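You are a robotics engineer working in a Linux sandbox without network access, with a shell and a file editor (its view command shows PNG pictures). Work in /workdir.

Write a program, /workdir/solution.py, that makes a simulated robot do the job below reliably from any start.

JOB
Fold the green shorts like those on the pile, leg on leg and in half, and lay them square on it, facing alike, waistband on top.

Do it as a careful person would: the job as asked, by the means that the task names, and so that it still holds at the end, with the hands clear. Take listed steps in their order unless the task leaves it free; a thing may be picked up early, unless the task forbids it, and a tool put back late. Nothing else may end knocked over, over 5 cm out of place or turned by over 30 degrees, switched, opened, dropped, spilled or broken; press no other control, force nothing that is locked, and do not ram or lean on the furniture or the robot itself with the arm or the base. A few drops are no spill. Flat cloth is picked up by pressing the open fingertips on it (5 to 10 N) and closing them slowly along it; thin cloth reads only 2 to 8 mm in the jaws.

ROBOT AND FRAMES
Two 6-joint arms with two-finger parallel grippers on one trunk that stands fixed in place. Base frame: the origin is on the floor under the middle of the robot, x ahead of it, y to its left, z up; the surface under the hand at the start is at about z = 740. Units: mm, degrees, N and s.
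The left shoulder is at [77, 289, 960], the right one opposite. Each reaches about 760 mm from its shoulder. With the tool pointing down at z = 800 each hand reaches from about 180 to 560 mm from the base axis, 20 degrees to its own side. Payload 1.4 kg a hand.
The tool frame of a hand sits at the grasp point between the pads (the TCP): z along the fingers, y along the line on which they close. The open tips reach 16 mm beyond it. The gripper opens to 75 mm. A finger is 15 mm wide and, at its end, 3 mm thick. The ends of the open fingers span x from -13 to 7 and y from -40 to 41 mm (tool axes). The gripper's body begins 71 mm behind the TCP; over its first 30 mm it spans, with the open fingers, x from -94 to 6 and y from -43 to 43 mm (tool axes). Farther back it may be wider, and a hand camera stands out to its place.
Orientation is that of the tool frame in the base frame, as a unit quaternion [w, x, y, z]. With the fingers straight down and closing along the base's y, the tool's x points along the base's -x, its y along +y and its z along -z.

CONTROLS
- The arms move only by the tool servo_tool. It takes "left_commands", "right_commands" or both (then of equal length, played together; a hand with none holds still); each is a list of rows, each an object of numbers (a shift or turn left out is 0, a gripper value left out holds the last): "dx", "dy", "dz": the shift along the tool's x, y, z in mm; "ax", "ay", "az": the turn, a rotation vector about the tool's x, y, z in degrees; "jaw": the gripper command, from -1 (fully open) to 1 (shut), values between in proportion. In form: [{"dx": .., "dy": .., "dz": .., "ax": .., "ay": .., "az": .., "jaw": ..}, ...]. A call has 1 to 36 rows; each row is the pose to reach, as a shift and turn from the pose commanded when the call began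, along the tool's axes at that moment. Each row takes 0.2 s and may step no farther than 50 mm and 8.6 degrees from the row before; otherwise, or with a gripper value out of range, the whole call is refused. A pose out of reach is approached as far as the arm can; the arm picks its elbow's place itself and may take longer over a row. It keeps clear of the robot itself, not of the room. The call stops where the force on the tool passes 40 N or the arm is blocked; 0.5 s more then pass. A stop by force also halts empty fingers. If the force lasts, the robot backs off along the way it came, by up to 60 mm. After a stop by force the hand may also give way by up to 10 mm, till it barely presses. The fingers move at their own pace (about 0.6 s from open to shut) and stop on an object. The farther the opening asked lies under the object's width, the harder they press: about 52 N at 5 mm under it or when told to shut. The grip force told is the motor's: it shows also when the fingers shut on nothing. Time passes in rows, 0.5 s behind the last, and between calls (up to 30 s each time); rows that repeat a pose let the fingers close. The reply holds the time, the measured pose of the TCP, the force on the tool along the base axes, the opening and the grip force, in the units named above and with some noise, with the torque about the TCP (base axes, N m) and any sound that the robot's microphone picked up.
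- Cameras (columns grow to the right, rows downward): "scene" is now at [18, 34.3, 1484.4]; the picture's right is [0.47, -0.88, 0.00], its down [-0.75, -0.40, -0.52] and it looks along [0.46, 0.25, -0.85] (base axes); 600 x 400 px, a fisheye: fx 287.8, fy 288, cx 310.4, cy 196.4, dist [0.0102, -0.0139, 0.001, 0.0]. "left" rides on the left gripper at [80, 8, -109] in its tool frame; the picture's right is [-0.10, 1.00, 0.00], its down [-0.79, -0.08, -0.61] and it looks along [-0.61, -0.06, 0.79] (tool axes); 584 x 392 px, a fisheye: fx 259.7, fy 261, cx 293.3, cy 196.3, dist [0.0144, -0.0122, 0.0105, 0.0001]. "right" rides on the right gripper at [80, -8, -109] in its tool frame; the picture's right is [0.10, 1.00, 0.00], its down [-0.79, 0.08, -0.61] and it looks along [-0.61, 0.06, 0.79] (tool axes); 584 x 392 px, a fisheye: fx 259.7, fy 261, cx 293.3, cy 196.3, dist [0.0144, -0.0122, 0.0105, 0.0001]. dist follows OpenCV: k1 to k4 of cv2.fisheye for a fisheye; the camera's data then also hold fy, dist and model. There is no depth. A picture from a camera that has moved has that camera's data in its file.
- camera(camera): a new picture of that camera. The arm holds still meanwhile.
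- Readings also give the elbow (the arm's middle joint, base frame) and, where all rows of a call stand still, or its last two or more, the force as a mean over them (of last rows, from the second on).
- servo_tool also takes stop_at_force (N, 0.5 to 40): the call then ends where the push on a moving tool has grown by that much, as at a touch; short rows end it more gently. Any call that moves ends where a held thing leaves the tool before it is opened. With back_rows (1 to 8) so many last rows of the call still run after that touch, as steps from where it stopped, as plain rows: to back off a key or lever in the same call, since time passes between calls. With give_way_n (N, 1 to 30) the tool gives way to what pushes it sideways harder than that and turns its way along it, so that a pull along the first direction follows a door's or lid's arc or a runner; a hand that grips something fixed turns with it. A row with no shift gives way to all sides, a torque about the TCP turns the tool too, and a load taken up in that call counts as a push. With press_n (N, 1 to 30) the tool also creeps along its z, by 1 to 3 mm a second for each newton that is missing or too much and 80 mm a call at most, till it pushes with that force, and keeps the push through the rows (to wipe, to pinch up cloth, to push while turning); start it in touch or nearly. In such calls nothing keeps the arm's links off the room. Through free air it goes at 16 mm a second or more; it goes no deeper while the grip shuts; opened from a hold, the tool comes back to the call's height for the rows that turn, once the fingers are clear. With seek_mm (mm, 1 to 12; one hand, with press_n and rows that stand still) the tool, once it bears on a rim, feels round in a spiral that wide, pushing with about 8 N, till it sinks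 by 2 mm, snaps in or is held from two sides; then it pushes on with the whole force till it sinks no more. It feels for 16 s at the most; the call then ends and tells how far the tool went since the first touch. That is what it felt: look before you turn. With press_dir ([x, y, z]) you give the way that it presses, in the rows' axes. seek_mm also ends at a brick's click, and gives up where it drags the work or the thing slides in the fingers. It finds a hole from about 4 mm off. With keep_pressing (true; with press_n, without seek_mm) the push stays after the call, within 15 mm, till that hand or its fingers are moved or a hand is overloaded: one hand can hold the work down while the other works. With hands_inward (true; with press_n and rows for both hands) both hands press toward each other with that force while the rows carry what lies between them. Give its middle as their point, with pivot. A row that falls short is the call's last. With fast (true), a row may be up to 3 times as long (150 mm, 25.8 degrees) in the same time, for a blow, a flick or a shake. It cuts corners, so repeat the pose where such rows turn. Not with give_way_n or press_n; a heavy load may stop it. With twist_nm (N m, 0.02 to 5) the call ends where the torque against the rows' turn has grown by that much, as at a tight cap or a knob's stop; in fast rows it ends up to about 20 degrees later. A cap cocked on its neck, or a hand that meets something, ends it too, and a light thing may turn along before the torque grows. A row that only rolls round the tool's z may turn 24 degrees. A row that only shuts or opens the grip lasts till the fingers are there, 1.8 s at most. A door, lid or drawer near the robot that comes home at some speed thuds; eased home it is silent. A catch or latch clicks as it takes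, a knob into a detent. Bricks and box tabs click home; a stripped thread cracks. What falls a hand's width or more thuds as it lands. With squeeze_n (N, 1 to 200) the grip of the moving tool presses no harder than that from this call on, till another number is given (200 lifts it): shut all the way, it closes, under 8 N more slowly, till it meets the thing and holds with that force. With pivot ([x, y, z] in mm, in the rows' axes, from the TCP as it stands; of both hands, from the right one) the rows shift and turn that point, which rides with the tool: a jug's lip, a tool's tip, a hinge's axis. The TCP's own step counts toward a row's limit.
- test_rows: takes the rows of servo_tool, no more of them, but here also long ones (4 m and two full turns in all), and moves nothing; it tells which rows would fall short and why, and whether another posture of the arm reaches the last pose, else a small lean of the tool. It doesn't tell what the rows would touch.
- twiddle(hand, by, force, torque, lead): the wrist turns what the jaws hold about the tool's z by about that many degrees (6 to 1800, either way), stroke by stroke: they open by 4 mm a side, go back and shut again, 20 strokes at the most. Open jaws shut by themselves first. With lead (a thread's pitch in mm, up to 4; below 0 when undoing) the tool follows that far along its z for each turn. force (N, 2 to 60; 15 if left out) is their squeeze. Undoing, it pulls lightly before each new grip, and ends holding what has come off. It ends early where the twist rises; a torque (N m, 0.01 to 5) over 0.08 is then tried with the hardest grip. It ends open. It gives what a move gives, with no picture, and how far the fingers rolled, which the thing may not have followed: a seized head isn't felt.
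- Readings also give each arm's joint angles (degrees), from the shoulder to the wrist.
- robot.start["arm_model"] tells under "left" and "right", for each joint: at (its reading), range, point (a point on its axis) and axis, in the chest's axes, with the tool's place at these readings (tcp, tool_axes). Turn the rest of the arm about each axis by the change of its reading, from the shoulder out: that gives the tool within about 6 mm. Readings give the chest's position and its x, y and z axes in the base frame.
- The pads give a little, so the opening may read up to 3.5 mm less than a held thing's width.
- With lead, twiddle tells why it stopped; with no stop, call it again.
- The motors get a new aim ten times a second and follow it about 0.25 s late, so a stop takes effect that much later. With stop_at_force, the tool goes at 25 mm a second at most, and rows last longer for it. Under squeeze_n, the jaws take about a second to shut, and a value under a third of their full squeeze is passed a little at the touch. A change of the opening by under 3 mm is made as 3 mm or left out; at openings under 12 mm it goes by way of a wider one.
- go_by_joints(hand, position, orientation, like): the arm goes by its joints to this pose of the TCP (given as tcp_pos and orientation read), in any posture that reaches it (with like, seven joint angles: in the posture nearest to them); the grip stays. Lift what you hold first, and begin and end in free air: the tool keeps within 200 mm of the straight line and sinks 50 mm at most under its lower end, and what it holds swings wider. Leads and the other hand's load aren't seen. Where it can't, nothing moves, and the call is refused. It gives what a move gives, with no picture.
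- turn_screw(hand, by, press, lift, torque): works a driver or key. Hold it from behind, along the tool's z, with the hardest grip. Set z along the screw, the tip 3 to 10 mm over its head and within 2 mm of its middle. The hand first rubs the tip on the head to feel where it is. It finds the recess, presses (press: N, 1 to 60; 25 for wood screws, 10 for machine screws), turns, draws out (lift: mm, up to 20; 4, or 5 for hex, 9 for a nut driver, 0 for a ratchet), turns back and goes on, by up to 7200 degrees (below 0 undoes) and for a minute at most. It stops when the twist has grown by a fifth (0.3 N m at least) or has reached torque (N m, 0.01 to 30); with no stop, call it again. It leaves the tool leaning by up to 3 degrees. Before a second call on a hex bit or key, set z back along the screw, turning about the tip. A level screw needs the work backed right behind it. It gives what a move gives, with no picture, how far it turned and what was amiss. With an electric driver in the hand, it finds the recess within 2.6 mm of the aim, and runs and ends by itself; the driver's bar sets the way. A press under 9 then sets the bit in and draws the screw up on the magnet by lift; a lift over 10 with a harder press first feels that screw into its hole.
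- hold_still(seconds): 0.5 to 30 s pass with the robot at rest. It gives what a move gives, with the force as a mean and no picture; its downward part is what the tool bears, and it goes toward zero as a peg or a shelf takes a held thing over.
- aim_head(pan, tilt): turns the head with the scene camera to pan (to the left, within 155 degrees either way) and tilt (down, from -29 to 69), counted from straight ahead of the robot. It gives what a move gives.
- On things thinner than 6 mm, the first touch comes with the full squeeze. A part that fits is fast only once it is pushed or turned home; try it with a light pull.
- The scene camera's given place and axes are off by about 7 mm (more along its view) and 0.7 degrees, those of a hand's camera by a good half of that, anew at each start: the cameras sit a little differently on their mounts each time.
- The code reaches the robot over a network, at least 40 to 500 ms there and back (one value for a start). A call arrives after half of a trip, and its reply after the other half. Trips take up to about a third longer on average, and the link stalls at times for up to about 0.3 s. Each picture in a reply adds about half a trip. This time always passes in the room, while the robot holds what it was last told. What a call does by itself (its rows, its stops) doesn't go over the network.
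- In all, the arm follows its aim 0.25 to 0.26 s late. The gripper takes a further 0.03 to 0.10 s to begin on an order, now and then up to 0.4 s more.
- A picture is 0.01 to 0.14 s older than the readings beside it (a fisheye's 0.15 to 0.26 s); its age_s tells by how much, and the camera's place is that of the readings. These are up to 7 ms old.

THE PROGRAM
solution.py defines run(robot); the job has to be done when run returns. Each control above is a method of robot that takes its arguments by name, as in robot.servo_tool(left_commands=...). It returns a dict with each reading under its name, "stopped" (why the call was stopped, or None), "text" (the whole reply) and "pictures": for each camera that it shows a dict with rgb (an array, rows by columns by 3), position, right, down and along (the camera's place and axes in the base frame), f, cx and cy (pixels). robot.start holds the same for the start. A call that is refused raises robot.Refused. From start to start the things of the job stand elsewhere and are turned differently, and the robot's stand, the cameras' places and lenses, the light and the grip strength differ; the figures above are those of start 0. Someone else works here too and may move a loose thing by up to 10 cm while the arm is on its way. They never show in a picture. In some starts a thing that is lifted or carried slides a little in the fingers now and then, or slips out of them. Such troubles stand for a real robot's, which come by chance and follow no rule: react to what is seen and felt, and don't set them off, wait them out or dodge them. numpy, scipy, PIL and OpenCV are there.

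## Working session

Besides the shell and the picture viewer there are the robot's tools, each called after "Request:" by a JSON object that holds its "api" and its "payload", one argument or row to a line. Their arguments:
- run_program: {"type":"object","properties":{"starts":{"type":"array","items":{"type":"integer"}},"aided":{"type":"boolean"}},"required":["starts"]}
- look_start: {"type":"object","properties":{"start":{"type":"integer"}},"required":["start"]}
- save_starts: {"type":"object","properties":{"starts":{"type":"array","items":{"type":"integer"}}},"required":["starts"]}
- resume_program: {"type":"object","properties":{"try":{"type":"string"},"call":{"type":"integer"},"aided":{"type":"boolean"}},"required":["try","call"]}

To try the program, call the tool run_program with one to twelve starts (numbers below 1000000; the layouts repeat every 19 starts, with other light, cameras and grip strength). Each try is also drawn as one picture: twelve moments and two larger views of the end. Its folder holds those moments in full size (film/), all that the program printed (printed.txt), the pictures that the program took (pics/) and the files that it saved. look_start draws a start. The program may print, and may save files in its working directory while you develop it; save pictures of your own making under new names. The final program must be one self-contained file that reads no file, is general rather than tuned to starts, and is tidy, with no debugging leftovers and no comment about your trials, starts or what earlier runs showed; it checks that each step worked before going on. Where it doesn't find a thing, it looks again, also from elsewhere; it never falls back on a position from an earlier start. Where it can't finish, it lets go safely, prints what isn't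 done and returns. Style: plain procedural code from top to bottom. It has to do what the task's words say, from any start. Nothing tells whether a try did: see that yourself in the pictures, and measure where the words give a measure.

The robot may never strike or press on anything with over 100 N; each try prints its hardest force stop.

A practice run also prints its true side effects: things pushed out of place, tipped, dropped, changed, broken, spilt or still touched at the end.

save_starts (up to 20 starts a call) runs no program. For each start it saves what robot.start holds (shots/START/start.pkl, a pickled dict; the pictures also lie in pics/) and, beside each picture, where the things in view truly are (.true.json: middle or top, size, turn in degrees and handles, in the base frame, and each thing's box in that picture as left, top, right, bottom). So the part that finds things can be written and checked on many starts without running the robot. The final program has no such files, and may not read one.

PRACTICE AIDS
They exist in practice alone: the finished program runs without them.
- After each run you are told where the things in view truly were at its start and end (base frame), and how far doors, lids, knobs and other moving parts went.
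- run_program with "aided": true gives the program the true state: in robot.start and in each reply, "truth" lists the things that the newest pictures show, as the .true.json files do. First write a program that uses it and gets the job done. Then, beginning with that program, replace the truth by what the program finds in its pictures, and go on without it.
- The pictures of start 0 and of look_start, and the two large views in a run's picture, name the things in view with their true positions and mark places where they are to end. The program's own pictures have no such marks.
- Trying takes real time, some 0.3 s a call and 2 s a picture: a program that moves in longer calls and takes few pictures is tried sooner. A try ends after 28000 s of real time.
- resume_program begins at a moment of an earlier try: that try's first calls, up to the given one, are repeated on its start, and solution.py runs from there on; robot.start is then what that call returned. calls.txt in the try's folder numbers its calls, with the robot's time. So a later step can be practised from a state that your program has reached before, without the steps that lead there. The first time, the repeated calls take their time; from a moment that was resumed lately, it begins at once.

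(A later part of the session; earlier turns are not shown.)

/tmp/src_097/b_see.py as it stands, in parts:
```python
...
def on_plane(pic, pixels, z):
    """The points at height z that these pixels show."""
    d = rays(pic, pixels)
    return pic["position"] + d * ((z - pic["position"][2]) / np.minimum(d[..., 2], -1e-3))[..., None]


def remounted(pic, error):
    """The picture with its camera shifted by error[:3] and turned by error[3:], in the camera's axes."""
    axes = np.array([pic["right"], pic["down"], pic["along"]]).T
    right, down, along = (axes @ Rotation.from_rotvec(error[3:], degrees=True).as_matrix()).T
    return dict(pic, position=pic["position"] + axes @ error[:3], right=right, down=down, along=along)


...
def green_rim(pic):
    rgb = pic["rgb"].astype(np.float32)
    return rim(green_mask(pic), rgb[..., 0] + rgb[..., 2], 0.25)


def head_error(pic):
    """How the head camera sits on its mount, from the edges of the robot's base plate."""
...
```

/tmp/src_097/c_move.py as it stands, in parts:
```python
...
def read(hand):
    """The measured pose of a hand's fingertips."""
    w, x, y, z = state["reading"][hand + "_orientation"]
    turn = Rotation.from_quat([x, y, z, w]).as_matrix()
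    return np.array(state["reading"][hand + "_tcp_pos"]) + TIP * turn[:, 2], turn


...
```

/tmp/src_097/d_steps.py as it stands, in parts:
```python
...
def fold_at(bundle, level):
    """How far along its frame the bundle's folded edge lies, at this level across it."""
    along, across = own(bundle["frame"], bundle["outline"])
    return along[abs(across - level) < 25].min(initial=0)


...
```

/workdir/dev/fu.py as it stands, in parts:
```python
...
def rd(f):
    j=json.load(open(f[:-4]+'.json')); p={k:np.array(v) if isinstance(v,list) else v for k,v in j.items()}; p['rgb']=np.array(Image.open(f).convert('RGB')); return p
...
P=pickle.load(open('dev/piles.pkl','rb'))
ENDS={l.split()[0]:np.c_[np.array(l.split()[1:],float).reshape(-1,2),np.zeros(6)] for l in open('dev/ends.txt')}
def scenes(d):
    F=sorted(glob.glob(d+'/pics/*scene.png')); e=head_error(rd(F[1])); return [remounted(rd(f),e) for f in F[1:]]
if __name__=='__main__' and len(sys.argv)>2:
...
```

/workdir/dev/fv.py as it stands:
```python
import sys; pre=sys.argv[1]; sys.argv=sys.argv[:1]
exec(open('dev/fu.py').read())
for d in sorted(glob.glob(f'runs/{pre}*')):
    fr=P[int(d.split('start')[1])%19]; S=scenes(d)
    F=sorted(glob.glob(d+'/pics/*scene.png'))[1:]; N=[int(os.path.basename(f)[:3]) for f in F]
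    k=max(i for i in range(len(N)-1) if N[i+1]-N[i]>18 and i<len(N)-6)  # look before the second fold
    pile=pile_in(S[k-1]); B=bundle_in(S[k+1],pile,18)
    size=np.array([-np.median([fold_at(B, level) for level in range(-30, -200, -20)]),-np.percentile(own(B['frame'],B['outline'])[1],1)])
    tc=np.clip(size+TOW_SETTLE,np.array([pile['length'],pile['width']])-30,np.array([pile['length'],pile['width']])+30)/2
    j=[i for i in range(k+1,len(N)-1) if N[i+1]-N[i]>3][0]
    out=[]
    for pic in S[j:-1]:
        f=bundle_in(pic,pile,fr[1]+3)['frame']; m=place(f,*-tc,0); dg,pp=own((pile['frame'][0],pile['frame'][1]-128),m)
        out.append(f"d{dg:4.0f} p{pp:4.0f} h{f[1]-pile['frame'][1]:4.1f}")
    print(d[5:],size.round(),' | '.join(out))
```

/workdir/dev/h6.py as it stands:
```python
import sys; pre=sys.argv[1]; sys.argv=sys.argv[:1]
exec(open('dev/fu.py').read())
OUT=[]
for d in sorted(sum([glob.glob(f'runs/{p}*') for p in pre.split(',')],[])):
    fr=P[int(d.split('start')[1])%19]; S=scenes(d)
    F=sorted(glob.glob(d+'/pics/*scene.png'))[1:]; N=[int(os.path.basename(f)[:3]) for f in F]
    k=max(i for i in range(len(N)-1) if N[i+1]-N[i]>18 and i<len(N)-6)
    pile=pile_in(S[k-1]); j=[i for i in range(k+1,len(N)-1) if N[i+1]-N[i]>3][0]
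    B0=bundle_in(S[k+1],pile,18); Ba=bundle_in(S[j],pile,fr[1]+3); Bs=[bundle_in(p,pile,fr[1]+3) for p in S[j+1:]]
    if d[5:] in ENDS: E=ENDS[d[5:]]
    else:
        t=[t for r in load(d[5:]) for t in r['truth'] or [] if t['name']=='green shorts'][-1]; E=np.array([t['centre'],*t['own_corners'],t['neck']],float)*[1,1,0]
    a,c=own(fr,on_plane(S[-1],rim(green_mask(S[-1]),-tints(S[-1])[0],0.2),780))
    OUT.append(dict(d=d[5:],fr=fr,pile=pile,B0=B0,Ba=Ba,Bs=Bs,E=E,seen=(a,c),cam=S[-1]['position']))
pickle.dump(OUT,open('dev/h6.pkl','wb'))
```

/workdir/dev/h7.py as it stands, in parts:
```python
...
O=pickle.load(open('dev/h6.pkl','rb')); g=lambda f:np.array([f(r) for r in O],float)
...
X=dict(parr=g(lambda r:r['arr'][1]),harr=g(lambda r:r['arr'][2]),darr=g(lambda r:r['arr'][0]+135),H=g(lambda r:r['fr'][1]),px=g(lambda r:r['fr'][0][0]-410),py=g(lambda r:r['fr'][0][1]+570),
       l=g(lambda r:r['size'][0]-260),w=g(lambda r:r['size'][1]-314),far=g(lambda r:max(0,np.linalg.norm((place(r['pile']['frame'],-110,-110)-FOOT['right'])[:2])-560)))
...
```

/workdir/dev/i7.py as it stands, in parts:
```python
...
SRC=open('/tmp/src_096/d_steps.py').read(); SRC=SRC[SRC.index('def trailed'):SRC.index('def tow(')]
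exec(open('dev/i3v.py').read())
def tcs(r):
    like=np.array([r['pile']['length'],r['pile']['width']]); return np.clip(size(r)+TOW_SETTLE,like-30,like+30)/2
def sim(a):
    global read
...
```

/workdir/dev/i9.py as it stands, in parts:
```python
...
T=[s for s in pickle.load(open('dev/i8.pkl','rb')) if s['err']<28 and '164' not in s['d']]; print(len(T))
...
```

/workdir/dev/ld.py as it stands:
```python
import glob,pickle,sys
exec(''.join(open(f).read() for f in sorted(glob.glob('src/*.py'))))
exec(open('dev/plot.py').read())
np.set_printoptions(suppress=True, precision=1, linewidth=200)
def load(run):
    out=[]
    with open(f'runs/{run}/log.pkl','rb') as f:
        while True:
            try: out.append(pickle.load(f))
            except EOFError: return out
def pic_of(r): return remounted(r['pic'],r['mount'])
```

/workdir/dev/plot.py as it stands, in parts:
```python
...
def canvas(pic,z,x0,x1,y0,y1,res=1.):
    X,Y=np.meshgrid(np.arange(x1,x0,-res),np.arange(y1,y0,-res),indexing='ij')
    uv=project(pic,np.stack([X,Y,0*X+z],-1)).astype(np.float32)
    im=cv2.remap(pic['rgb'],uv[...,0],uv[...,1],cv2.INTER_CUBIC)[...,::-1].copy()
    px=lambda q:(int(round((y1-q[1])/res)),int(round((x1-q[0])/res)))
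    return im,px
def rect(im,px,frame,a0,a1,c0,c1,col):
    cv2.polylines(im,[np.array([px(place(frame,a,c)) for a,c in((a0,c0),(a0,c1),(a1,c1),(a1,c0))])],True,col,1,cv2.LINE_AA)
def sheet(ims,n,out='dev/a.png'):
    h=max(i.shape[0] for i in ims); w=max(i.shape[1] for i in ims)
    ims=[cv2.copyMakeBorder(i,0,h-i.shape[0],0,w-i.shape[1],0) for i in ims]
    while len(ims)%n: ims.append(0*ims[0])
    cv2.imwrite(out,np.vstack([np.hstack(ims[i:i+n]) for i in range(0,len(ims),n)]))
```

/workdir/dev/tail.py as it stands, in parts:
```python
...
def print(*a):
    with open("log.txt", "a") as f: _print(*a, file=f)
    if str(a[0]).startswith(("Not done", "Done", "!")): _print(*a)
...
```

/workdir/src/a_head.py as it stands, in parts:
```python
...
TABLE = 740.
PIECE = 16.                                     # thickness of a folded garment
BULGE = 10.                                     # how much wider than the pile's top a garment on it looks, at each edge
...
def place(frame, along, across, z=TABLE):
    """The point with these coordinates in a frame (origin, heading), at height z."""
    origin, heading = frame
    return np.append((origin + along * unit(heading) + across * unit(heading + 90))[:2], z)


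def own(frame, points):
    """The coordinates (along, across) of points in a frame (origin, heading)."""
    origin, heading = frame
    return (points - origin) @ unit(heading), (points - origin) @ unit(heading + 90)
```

```bash
cd /workdir; cat >> dev/ends.txt <<'E'
097_start249 391 -622  478 -775 455 -792 556 -658 546 -658  531 -475
097_start266 380 -572  500 -724 454 -740 541 -577 529 -604  503 -423
097_start267 361 -599  463 -755 453 -746 513 -627 523 -607  484 -447
097_start268 393 -624  456 -805 437 -803 553 -675 552 -665  545 -483
097_start269 390 -598  499 -746 478 -765 554 -609 545 -593  501 -425
097_start270 340 -503  432 -650 428 -670 493 -545 499 -505  464 -360
097_start271 424 -513  488 -679 467 -692 544 -597 553 -584  577 -408
097_start272 366 -571  372 -760 361 -742 487 -682 475 -569  554 -506
097_start273 401 -498  493 -669 482 -666 557 -524 497 -454  523 -341
097_start274 425 -514  520 -670 500 -681 576 -529 584 -525  540 -349
097_start275 379 -711  525 -829 502 -836 540 -685 539 -681  452 -520
097_start276 393 -653  532 -783 501 -803 558 -627 554 -634  475 -469
E
python3 dev/fv.py 097; python3 dev/fu.py 097 4
```

```text
097_start249 [267. 311.] d-128 p -23 h 6.2 | d -14 p -16 h 2.4 | d -11 p -14 h 3.4 | d  -2 p -14 h 4.4 | d  -2 p -14 h 4.2 | d  -2 p -14 h 4.4
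097_start266 [265. 320.] d-127 p  -9 h 5.1 | d -16 p   2 h 4.1 | d  -1 p  -4 h 2.2 | d  -1 p  -4 h 2.1 | d  -0 p  -3 h 2.1
097_start267 [256. 308.] d-127 p  -5 h 8.2 | d -20 p  -4 h 7.1 | d -15 p  -6 h 5.7 | d  -4 p  -9 h 4.8 | d  -4 p  -9 h 4.9 | d  -4 p  -7 h 6.5
097_start268 [275. 320.] d-131 p -20 h 5.2 | d -20 p  -6 h 2.3 | d  -4 p  -9 h 3.7 | d  -4 p  -9 h 3.7 | d  -3 p  -9 h 3.7
097_start269 [266. 330.] d-117 p -11 h 8.0 | d -15 p  -3 h 7.4 | d  -1 p -11 h 3.1 | d  -0 p -10 h 3.5 | d   9 p -11 h 2.3
097_start270 [265. 322.] d-127 p -12 h14.0 | d -14 p -10 h 6.3 | d  -3 p -11 h 6.2 | d  -3 p -11 h 6.0 | d   3 p -11 h 5.8
097_start271 [247. 305.] d-157 p   8 h21.9 | d -13 p   1 h 5.0 | d  -4 p   2 h 5.5 | d  -3 p   2 h 5.4 | d  -4 p   3 h 5.6
097_start272 [277. 320.] d-123 p  -7 h 5.0 | d -27 p  12 h 6.4 | d   7 p -11 h-7.0 | d  16 p  -5 h-1.2 | d  18 p -13 h-5.8 | d  16 p  -5 h-0.8
097_start273 [262. 324.] d-128 p   6 h 7.7 | d -16 p   8 h 4.2 | d  -0 p   0 h 0.8 | d  -1 p   0 h 1.0 | d  -0 p   0 h 0.8
097_start274 [249. 314.] d-128 p   7 h16.1 | d -19 p   4 h 9.5 | d  -8 p   0 h 7.2 | d  -5 p  -1 h 6.5 | d  -0 p  -2 h 6.0 | d  -0 p  -3 h 6.3
097_start275 [268. 311.] d-139 p -33 h-0.9 | d  -5 p  -7 h 2.4 | d  -4 p  -6 h 2.3 | d  -5 p  -6 h 2.3
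097_start276 [263. 317.] d-124 p -17 h 1.7 | d -13 p   0 h 3.8 | d   0 p  -1 h 2.9 | d   1 p  -1 h 2.9 | d   1 p  -1 h 2.6
097_start249 mid (-17,31) hems (75,-118) (53,-136) waist (149,1) (139,1) (118,183) seen a -152..154 c -141..198 edges [ 10.   8.  25. -22.] size [18.  3.]
097_start266 mid (-15,19) hems (70,-155) (22,-161) waist (141,-20) (124,-44) (136,139) seen a -143..146 c -152..168 edges [ 2. -1. -4.  3.] size [ 1. -2.]
097_start267 mid (-21,23) hems (58,-146) (50,-135) waist (126,-26) (138,-7) (122,157) seen a -144..138 c -148..182 edges [ -1.   0.  10. -13.] size [-0. -3.]
097_start268 mid (-15,29) hems (54,-149) (35,-148) waist (147,-16) (145,-6) (132,176) seen a -143..153 c -152..185 edges [ 8. -1. 17. -9.] size [7. 8.]
097_start269 mid (-26,20) hems (47,-148) (22,-162) waist (131,-27) (126,-10) (121,164) seen a -152..135 c -150..182 edges [-8.  8. 10.  4.] size [ 0. 13.]
097_start270 mid (-26,26) hems (53,-128) (47,-148) waist (123,-29) (132,10) (110,158) seen a -150..136 c -142..177 edges [ -7.   6.   5. -11.] size [-0. -6.]
097_start271 mid (-8,28) hems (91,-120) (74,-137) waist (127,-27) (133,-12) (117,165) seen a -135..143 c -127..171 edges [ -6.  -9.   6. -22.] size [-15. -16.]
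097_start272 mid (-32,8) hems (20,-174) (5,-160) waist (112,-71) (74,36) (135,116) seen a -176..137 c -167..147 edges [ -4.  32. -25.  16.] size [28. -9.]
097_start273 mid (-15,20) hems (36,-167) (26,-162) waist (131,-41) (89,41) (139,145) seen a -150..139 c -166..167 edges [ 0.  6. -6.  9.] size [7. 3.]
097_start274 mid (-20,19) hems (49,-150) (28,-157) waist (127,-19) (135,-16) (119,164) seen a -146..139 c -151..178 edges [-4.  2.  6. -1.] size [-2.  5.]
097_start275 mid (-16,27) hems (64,-143) (40,-140) waist (140,-21) (141,-16) (133,166) seen a -138..143 c -143..186 edges [  2.  -6.  13. -15.] size [-3. -2.]
097_start276 mid (-21,28) hems (50,-149) (13,-154) waist (139,-19) (133,-23) (131,160) seen a -148..140 c -144..180 edges [ 0.  4.  8. -5.] size [4. 3.]
[-19.4  23.2 126.1 157.7  -0.6   4.2   5.3  -5.6] [ 6.3  6.5  9.3 17.7  5.5 10.2 12.7 11.9]
```

View /workdir/dev/a.png

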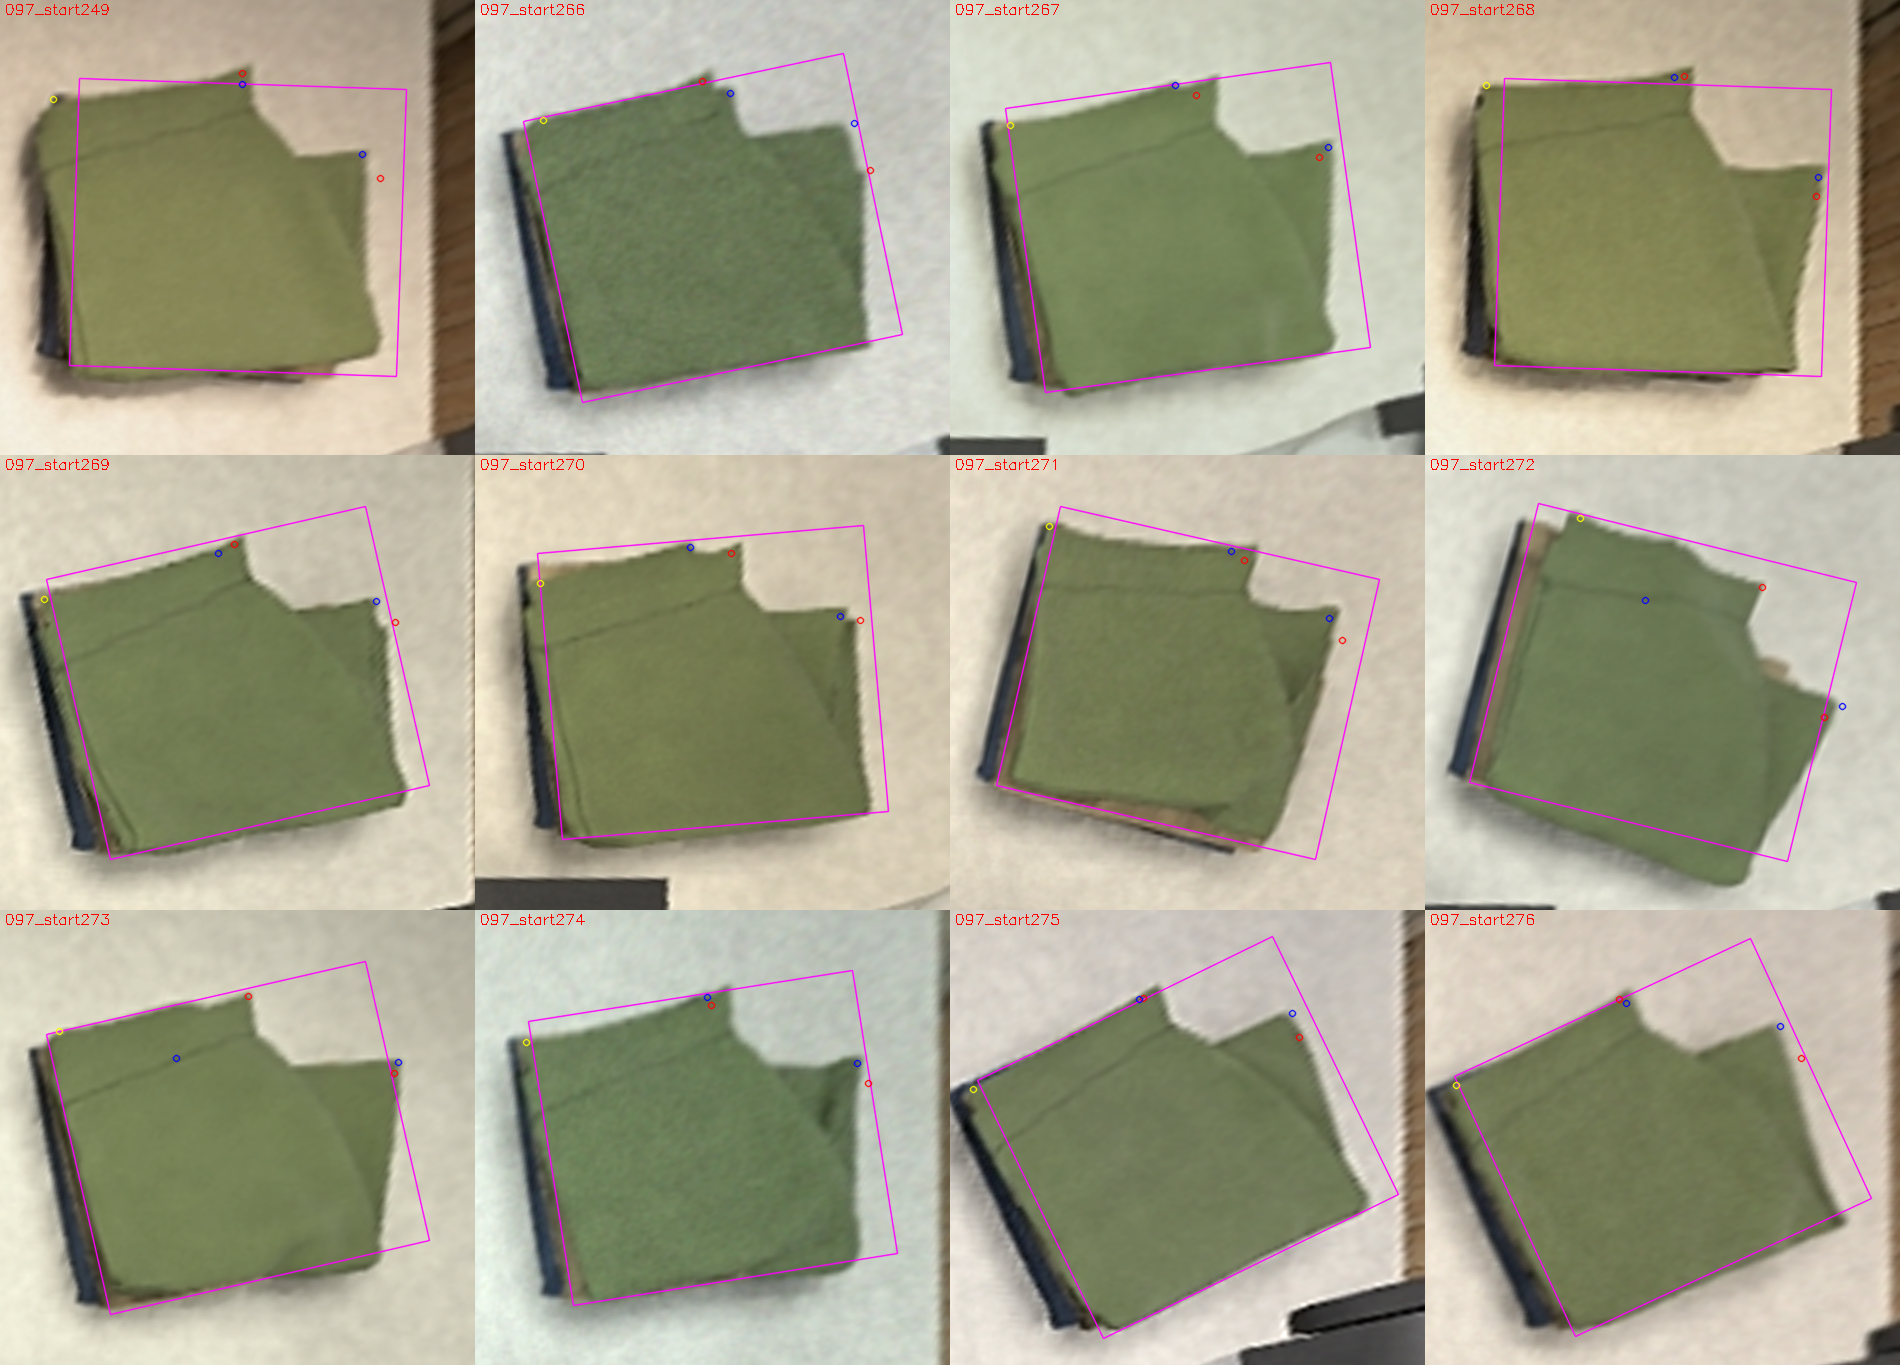

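```bash
cd /workdir; cat > dev/j9.py <<'E'
import sys; sys.argv=sys.argv[:1]
exec(open('dev/fu.py').read())
for k,E in ENDS.items():
    fr=P[int(k.split('start')[1])%19]; Q=np.array(own(fr,E)).T; 
    dl=np.linalg.norm(Q[3:5]-Q[5],axis=1)
    if dl.min()<160: print(k,int(k.split('start')[1])%19,dl.round(),Q[3:].round().tolist())
ims=[]
for run in ('097_start272','097_start273'):
    d='runs/'+run; S=scenes(d); F=sorted(glob.glob(d+'/pics/*scene.png'))[1:]; N=[int(os.path.basename(f)[:3]) for f in F]
    k=max(i for i in range(len(N)-1) if N[i+1]-N[i]>18 and i<len(N)-6); print(N,k)
    for i in [k-2,*range(k,len(S))][:12]:
        pic=S[i]; c=on_plane(pic,green_rim(pic),760).mean(0); s=290 if i<=k else 230
        im,px=canvas(pic,760,c[0]-s,c[0]+s,c[1]-s,c[1]+s,2*s/312)
        im=cv2.resize(np.clip(im*(215/np.percentile(im,90)),0,255).astype(np.uint8),(312,312)); cv2.putText(im,f'{run[-3:]} {N[i]}',(4,14),0,0.5,(0,0,255),1); ims.append(im)
    while len(ims)%6: ims.append(ims[-1]*0)
sheet(ims,6)
E
python3 dev/j9.py
```

```text
096_start251 4 [190. 160.] [[127.0, -30.0], [135.0, 0.0], [119.0, 159.0]]
096_start255 8 [193. 152.] [[121.0, -39.0], [135.0, 2.0], [120.0, 153.0]]
096_start261 14 [191. 153.] [[125.0, -59.0], [139.0, -22.0], [147.0, 131.0]]
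097_start266 0 [159. 183.] [[141.0, -20.0], [124.0, -44.0], [136.0, 139.0]]
097_start270 4 [187. 149.] [[123.0, -29.0], [132.0, 10.0], [110.0, 158.0]]
097_start272 6 [188. 101.] [[112.0, -71.0], [74.0, 36.0], [135.0, 116.0]]
097_start273 7 [186. 116.] [[131.0, -41.0], [89.0, 41.0], [139.0, 145.0]]
[4, 5, 22, 69, 81, 89, 90, 119, 121, 123, 125, 127, 129, 131, 136, 138, 140, 141, 145, 153] 6
[4, 5, 23, 73, 84, 92, 93, 121, 123, 125, 127, 129, 131, 136, 138, 139, 143, 151] 6
```

View /workdir/dev/a.png

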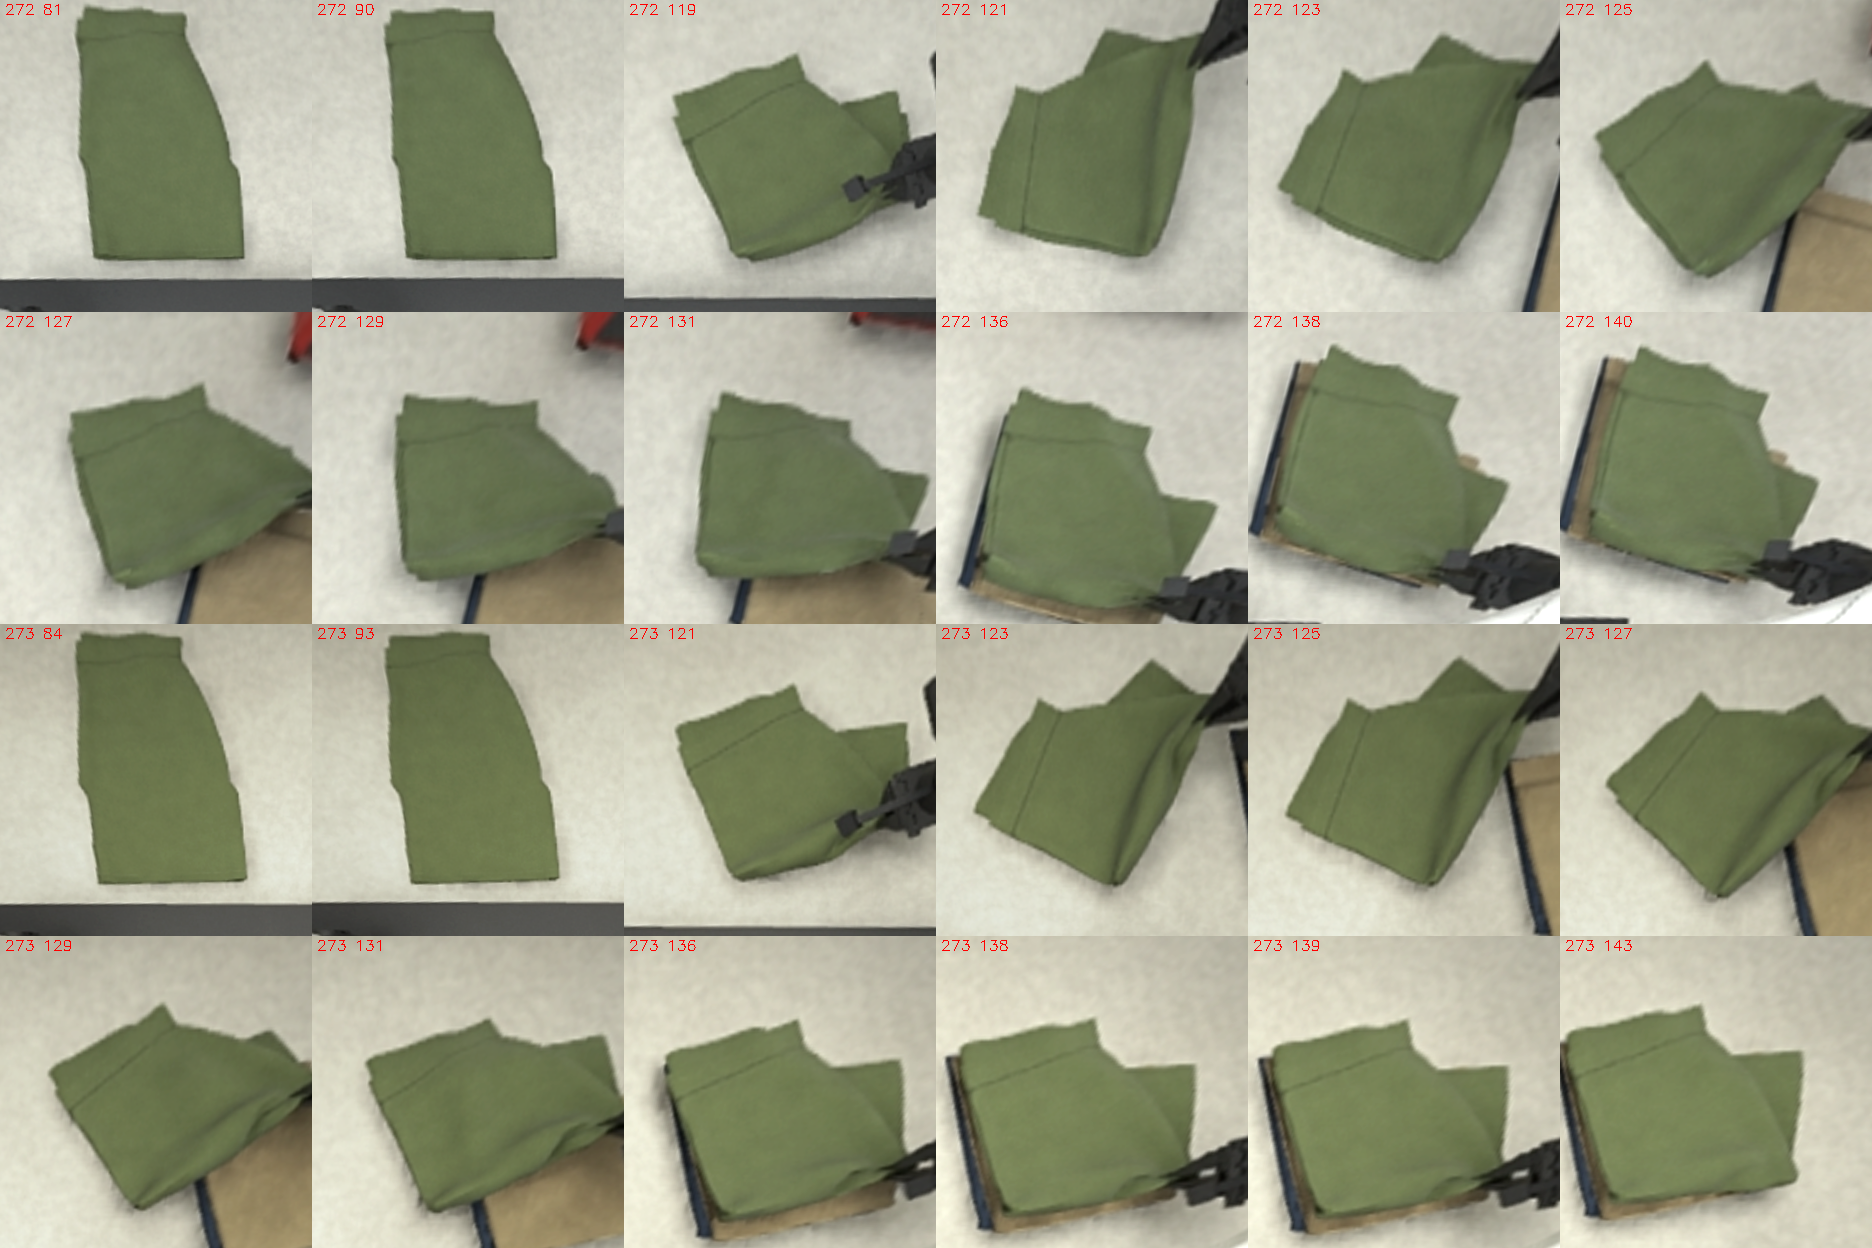

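```bash
cd /workdir; cat > dev/k1.py <<'E'
import sys; sys.argv=sys.argv[:1]
exec(open('dev/fu.py').read())
for d in sorted(sum([glob.glob(f'runs/{p}*') for p in ('089','090','091','092','093')],[])):
    if not os.path.exists(d+'/log.pkl'): continue
    out=[]
    for r in load(d[5:]):
        if r.get('stage') not in ('lay_on_pile','flatten_bundle','check_result') or r.get('cam')!='scene': continue
        t=[t for t in r['truth'] or [] if t['name']=='green shorts']
        if t:
            C=np.array(t[0]['own_corners'])[2:]; n=np.array(t[0]['neck']); out.append(int(np.linalg.norm((C-n)[:,:2],axis=1).min()))
    print(d[5:],int(d.split('start')[1])%19,out,'***' if out and out[-1]<160 else '')
for k,E in ENDS.items():
    dl=np.linalg.norm(E[3:5]-E[5],axis=1); print(k[1:3],int(k.split('start')[1])%19,dl.round().astype(int),end=' | ')
E
timeout 200 python3 dev/k1.py
```

```text
089_start126 12 [179, 179, 179, 178, 181, 181, 180, 179, 180, 180] 
089_start128 14 [162, 162, 161, 160, 163, 164, 169, 169, 169, 166] 
089_start129 15 [169, 168, 168, 168, 166, 164, 161, 161, 166] 
089_start130 16 [178, 178, 178, 178, 181, 182, 183, 183, 184, 184] 
089_start131 17 [154, 155, 155, 154, 158, 158, 166, 165, 165, 164] 
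089_start132 18 [164, 164, 164, 164, 168, 167, 173, 174, 174, 173] 
090_start133 0 [172, 172, 173, 173, 173, 175, 177, 182, 181, 182, 179] 
090_start134 1 [154, 154, 153, 153, 153, 149, 147, 144, 145, 145, 149] ***
090_start135 2 [173, 173, 172, 172, 173, 172, 171, 168, 162, 162, 164, 168] 
090_start136 3 [159, 159, 158, 159, 159, 156, 156, 152, 153, 152, 153] ***
090_start137 4 [171, 171, 170, 171, 171, 171, 170, 166, 165, 165, 167] 
090_start139 6 [176, 176, 175, 175, 175, 174, 174, 173, 169, 168, 168, 171] 
090_start141 8 [170, 171, 170, 171, 170, 170, 171, 177, 177, 177, 174] 
090_start142 9 [176, 176, 174, 174, 175, 175, 173, 172, 172, 172, 174] 
090_start143 10 [176, 176, 176, 177, 176, 178, 180, 183, 182, 182, 182] 
090_start147 14 [181, 182, 181, 181, 182, 183, 183, 188, 188, 187, 187] 
090_start149 16 [182, 182, 181, 181, 181, 180, 178, 175, 175, 177] 
090_start150 17 [175, 175, 175, 175, 176, 178, 178, 176, 177, 177, 178] 
091_start142 9 [172, 173, 174, 170, 172] 
092_start142 9 [172, 172, 172, 173, 173, 180] 
093_start157 5 [171, 171, 172, 172, 172, 172, 171, 169, 168, 169, 168] 
093_start159 7 [161, 161, 161, 161, 160, 159, 156, 154, 155, 156] ***
093_start161 9 [183, 183, 183, 182, 183, 184, 183, 183, 182, 182] 
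093_start162 10 [167, 166, 167, 166, 168, 170, 173, 172, 172, 166] 
093_start163 11 [167, 167, 168, 168, 168, 168, 166, 166, 165, 165, 165] 
093_start164 12 [179, 180, 181, 182, 183, 184, 183, 184, 184, 185] 
093_start165 13 [182, 182, 181, 181, 180, 178, 173, 172, 173, 175] 
093_start166 14 [179, 179, 179, 179, 180, 181, 179, 178, 179, 179] 
093_start167 15 [180, 181, 181, 180, 183, 181, 180, 181, 182] 
093_start168 16 [182, 183, 182, 182, 183, 181, 180, 182, 182, 182] 
093_start170 18 [186, 187, 185, 186, 185, 180, 182, 181, 182, 182] 
093_start180 9 [181, 181, 181, 181, 181, 179, 178, 177, 178, 180] 
94 0 [166 179] | 94 1 [190 161] | 94 2 [191 177] | 94 3 [185 160] | 94 4 [194 169] | 94 6 [191 170] | 94 8 [168 187] | 94 9 [192 179] | 94 10 [187 184] | 94 12 [183 187] | 94 16 [189 181] | 94 17 [188 178] | 95 1 [190 177] | 95 5 [189 168] | 95 7 [187 167] | 95 9 [187 183] | 95 11 [186 183] | 95 12 [169 180] | 95 13 [171 187] | 95 14 [191 175] | 95 15 [189 164] | 95 16 [191 173] | 95 17 [193 174] | 95 18 [168 186] | 96 2 [173 175] | 96 4 [190 160] | 96 6 [192 161] | 96 8 [193 152] | 96 9 [187 184] | 96 10 [190 189] | 96 12 [172 177] | 96 13 [192 171] | 96 14 [191 153] | 96 15 [189 160] | 96 16 [186 181] | 96 17 [190 179] | 97 2 [185 184] | 97 0 [159 183] | 97 1 [182 165] | 97 2 [192 182] | 97 3 [191 174] | 97 4 [187 149] | 97 5 [192 178] | 97 6 [188 101] | 97 7 [186 116] | 97 8 [184 181] | 97 9 [187 183] | 97 10 [178 183] | 
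```

```bash
cd /workdir; cat > dev/i3v.py <<'E'
V={'now':SRC}
V['old']=SRC.replace('0.3 * sharp','0 * sharp').replace('1.8 *','2.5 *')
V['o18']=SRC.replace('0.3 * sharp','0 * sharp')
V['r45']=SRC.replace('-35 -','-45 -')
E
python3 dev/i7.py now old o18 r45 2>&1 | tail -24; python3 dev/h6.py 093,094,095,096,097; cat > dev/k2.py <<'E'
import sys,io,contextlib
with contextlib.redirect_stdout(io.StringIO()): exec(open('dev/j1.py').read())
new=g(lambda r:r['d']>'096')>0; lay=g(lambda r:int(r['d'].split('start')[1])%19).astype(int)
A=np.eye(19)[lay]
def eff(y,name):
    M=np.c_[new,A]; b=np.linalg.lstsq(M,y,rcond=None)[0]; res=y-M@b; s=np.sqrt((res**2).sum()/(len(y)-20)); print(name,'new planner effect %.1f ± %.1f'%(b[0],s*np.sqrt(np.linalg.pinv(M.T@M)[0,0])),'old %.1f±%.1f new %.1f±%.1f'%(y[~new].mean(),y[~new].std(),y[new].mean(),y[new].std()))
eff(X['parr'],'parr'); eff(X['harr'],'harr'); eff(g(lambda r:r['box']@pu),'pbox'); eff(g(lambda r:(r['Q'][5]-[133,150])@pu),'wc'); eff(g(lambda r:r['last'][2]),'h')
for i in range(4): eff(g(lambda r:r['edges'][i]),f'edge{i}')
# flat look at the left edge, while held
for r in O:
    d='runs/'+r['d']
E
python3 dev/k2.py
```

```text
now [parr harr q p h steer hmax miss total]
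 mean [ -8.4   4.7  -9.3  -2.9   1.9   9.4  63.4   5.5 766.1] 
 sd   [11.4  5.6 12.1  4.3  0.9  5.8 12.5  3.  84.9] 
 max  [ 31.9  20.4  40.   13.4   4.2  22.7  85.3  13.  948.2]
 q by layout [-12  -9  -3  -8 -27 -20 -22 -10 -28  -3 -14 -10 -16 -11  10 -13 -10   6  -1]
 p by layout [-1  0  3  0 -6 -6 -6 -4 -9 -5 -9 -1 -4 -2  3 -4 -3  3  0]
old [parr harr q p h steer hmax miss total]
 mean [ -7.1   0.3  -1.3   0.5   1.6  14.4  65.1   5.6 803.7] 
 sd   [14.   5.9 12.5  5.5  0.7  8.8 13.   2.9 87.9] 
 max  [ 32.1  14.   36.4  15.2   2.8  37.4  86.4  13.1 962.1]
 q by layout [ -7  -5   1  -3 -14  -7  -6   1  -5  -3 -13  -6   1   4  23 -12 -10  23   8]
 p by layout [ 2  1  6  2 -2 -1 -1  1  0 -4 -8  1  2  5  9 -4 -3 11  4]
o18 [parr harr q p h steer hmax miss total]
 mean [ -7.6   1.3  -3.3  -1.    1.3  11.1  64.8   5.5 793.1] 
 sd   [12.   5.5 11.7  4.4  1.   6.1 13.   2.9 85.3] 
 max  [ 31.9  16.4  31.5  11.3   3.3  25.5  86.3  13.1 959.7]
 q by layout [ -7  -5   1  -3 -15 -14 -10   0  -7  -3 -14  -7  -5  -3  19 -13  -9  15  10]
 p by layout [ 1  1  4  1 -2 -4 -3 -1 -2 -5 -9  0 -1  0  6 -4 -3  6  3]
r45 [parr harr q p h steer hmax miss total]
 mean [ -8.2   2.9  -6.3  -1.9   1.6   9.8  64.3   5.5 779.9] 
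 sd   [11.5  5.2 11.3  4.2  1.   5.6 12.9  3.  85.9] 
 max  [ 31.9  17.8  27.7  11.3   3.8  21.5  85.8  13.1 961.3]
 q by layout [-12  -6  -1  -5 -22 -19 -16  -7 -13  -3 -14 -10 -10  -7  14 -13  -9  11   6]
 p by layout [-1  0  3  1 -4 -5 -5 -3 -3 -5 -9  0 -2 -1  4 -4 -3  4  1]
parr new planner effect -0.4 ± 2.6 old -4.5±17.8 new -7.5±13.5
harr new planner effect 7.2 ± 1.6 old 0.6±6.9 new 8.1±5.6
pbox new planner effect -0.4 ± 2.1 old 0.5±9.5 new -2.2±9.3
wc new planner effect 1.8 ± 3.7 old -1.3±15.1 new -4.6±18.9
h new planner effect -0.7 ± 0.5 old 3.0±1.9 new 2.7±2.8
edge0 new planner effect 1.5 ± 1.9 old -0.1±8.9 new 1.3±6.9
edge1 new planner effect 1.2 ± 2.5 old 1.7±7.3 new 3.5±10.2
edge2 new planner effect 2.0 ± 3.2 old -4.0±11.8 new 2.6±15.9
edge3 new planner effect 0.3 ± 2.7 old -0.2±10.0 new -1.7±10.7
```

```bash
cd /workdir; cat > dev/k3.py <<'E'
import sys,io,contextlib
with contextlib.redirect_stdout(io.StringIO()): exec(open('dev/j1.py').read())
_O=O; exec(open('dev/fu.py').read().split("if __name__")[0]); O=_O; R=[]
for r in O:
    F=sorted(glob.glob('runs/'+r['d']+'/pics/*scene.png')); e=head_error(rd(F[1])); out=[]
    for f in (F[-3],F[-1]):
        pic=remounted(rd(f),e); a,c=own(r['pile']['frame'],on_plane(pic,green_rim(pic),TABLE+2*PIECE+3)); out.append(np.percentile(c,98)-r['pile']['width']/2-BULGE)
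    R.append([out[0]-.9*r['mv'],out[1],*r['edges']])
R=np.array(R)
for i in np.argsort(-R[:,0])[:16]: print(O[i]['d'],R[i].round())
reg(R[:,4],'left',held=R[:,0]); reg(R[:,4],'left',final=R[:,1])
E
python3 dev/k3.py
```

```text
096_start249 [22. 53.  6.  0. 50. -8.]
093_start168 [ 16.  20.  -8.  -1.  15. -31.]
094_start211 [16. 17. -6.  1. 15. -3.]
097_start267 [ 14.  15.  -1.   0.  12. -13.]
097_start268 [13. 19.  8. -1. 17. -9.]
097_start249 [ 13.  37.  10.   8.  27. -22.]
096_start251 [ 12.  13.  -4.  10.   8. -18.]
096_start255 [11. 14. -4. 20.  7.  6.]
094_start215 [10. 12. -7.  0.  6. -9.]
094_start217 [ 10.  13.   2.  -5.   6. -12.]
097_start269 [10. 17. -8.  8. 12.  4.]
097_start274 [10. 12. -4.  2.  8. -1.]
093_start157 [  8.   8.  -0.  10.   2. -10.]
097_start270 [  8.  13.  -7.   6.   7. -11.]
093_start164 [  7.  12. -16.  21.   5.   9.]
096_start260 [ 5.  5. -4.  8.  1. 12.]
left     sd 14.09 -> loo 7.18  c 4.16 held 0.88±0.07
left     sd 14.09 -> loo 4.49  c -0.73 final 0.75±0.03
```

```bash
cd /workdir; cat > dev/k4.py <<'E'
import sys; sys.argv=sys.argv[:1]
exec(open('dev/fu.py').read())
O={r['d']:r for r in pickle.load(open('dev/h6.pkl','rb'))}; ims=[]
for run in ('096_start249','097_start249','097_start268','093_start168'):
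    d='runs/'+run; r=O[run]; fr=r['fr']; S=scenes(d); c=fr[0]; B=r['Bs'][-2]; f=B['frame']
    spots=[place(f, at, -17) for at in np.linspace(-25, fold_at(B, -40) + 22, 5)]+[place(f, fold_at(B, at) + 14, at) for at in np.linspace(-70, -235, 4)]
    print(run,np.array(own(r['pile']['frame'],np.array(spots))).round().astype(int).tolist(),r['pile']['length']/2,r['pile']['width']/2)
    for pic in S[-2:]:
        im,px=canvas(pic,778,c[0]-220,c[0]+220,c[1]-230,c[1]+250,480/470)
        im=np.clip(im*(215/np.percentile(im,90)),0,255).astype(np.uint8)
        rect(im,px,fr,-139,139,-158.5,158.5,(255,0,255))
        for s in spots: cv2.circle(im,px(s),3,(255,0,0),1)
        ims.append(im)
sheet(ims,4)
for k,r in O.items():
    B=r['Bs'][-2]; f=B['frame']
    spots=[place(f, at, -17) for at in np.linspace(-25, fold_at(B, -40) + 22, 5)]+[place(f, fold_at(B, at) + 14, at) for at in np.linspace(-70, -235, 4)]
    a,c=own(r['pile']['frame'],np.array(spots)); print(k[1:3]+k[-3:],int(c.max()-r['pile']['width']/2),int(-a.min()-r['pile']['length']/2),end=' | ')
E
python3 dev/k4.py; grep -n "^def pat" -A22 src/c_move.py
```

```text
096_start249 [[90, 38, -14, -66, -119, -127, -128, -128, -133], [165, 159, 153, 148, 142, 88, 33, -23, -79]] 135.4932048924715 149.51097187130088
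097_start249 [[95, 40, -15, -70, -125, -131, -126, -126, -126], [152, 148, 143, 139, 135, 81, 26, -29, -84]] 135.37161855646653 149.95829088491178
097_start268 [[105, 49, -7, -63, -120, -130, -129, -128, -129], [153, 149, 145, 142, 138, 84, 29, -26, -81]] 135.3887768634445 150.75607366028137
093_start168 [[94, 42, -11, -64, -117, -120, -114, -111, -119], [148, 144, 140, 136, 131, 78, 23, -32, -88]] 136.09106300487656 150.0675590293714
93157 -3 -2 | 93159 -14 -5 | 93161 -22 -22 | 93162 -12 -9 | 93163 -15 -10 | 93164 -2 5 | 93165 -7 -12 | 93166 -24 -16 | 93167 -11 -12 | 93168 -1 -15 | 93170 -5 -10 | 93180 -17 -18 | 94209 -7 -11 | 94210 -3 11 | 94211 3 -9 | 94212 -6 -10 | 94213 -1 -7 | 94215 0 -8 | 94217 -5 -9 | 94218 -4 -5 | 94219 -20 -6 | 94221 -9 -8 | 94225 -33 6 | 94226 -18 -16 | 95229 -20 -10 | 95233 -15 -5 | 95235 -8 -12 | 95237 -14 -14 | 95239 -21 -4 | 95240 -15 -6 | 95241 -20 -16 | 95242 -26 -20 | 95243 -34 -6 | 95244 -8 -3 | 95245 -19 -13 | 95246 -17 -5 | 96249 15 -2 | 96251 0 -1 | 96253 -11 -9 | 96255 2 10 | 96256 -14 -5 | 96257 -16 -9 | 96259 -15 -11 | 96260 -3 -6 | 96261 -18 1 | 96262 -13 0 | 96263 -26 -9 | 96264 -18 -26 | 97249 1 -4 | 97266 -6 -12 | 97267 0 -9 | 97268 1 -5 | 97269 -3 -2 | 97270 1 -2 | 97271 -11 -27 | 97272 -21 4 | 97273 -9 -8 | 97274 -3 -5 | 97275 -5 -12 | 97276 -9 -6 | 241:def pat(hand, spots, yaw):
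242-    """Presses the folds flat at these spots with the fingertips a little apart; leaves out those beyond reach."""
243-    poses = [reach(hand, spot, yaw, free=(40, 50, 0)) for spot in spots if np.linalg.norm((spot - FOOT[hand])[:2]) < LEFT_REACH]
244-    if poses:
245-        swing({hand: raised(poses[0], 70)}, jaw=16)
246-        move({hand: [way for pose in poses
247-                     for way in (raised(pose, 45), raised(pose, 15), pose, *[pushing(hand, pose, 13)] * 2, raised(pose, 45))]})
```

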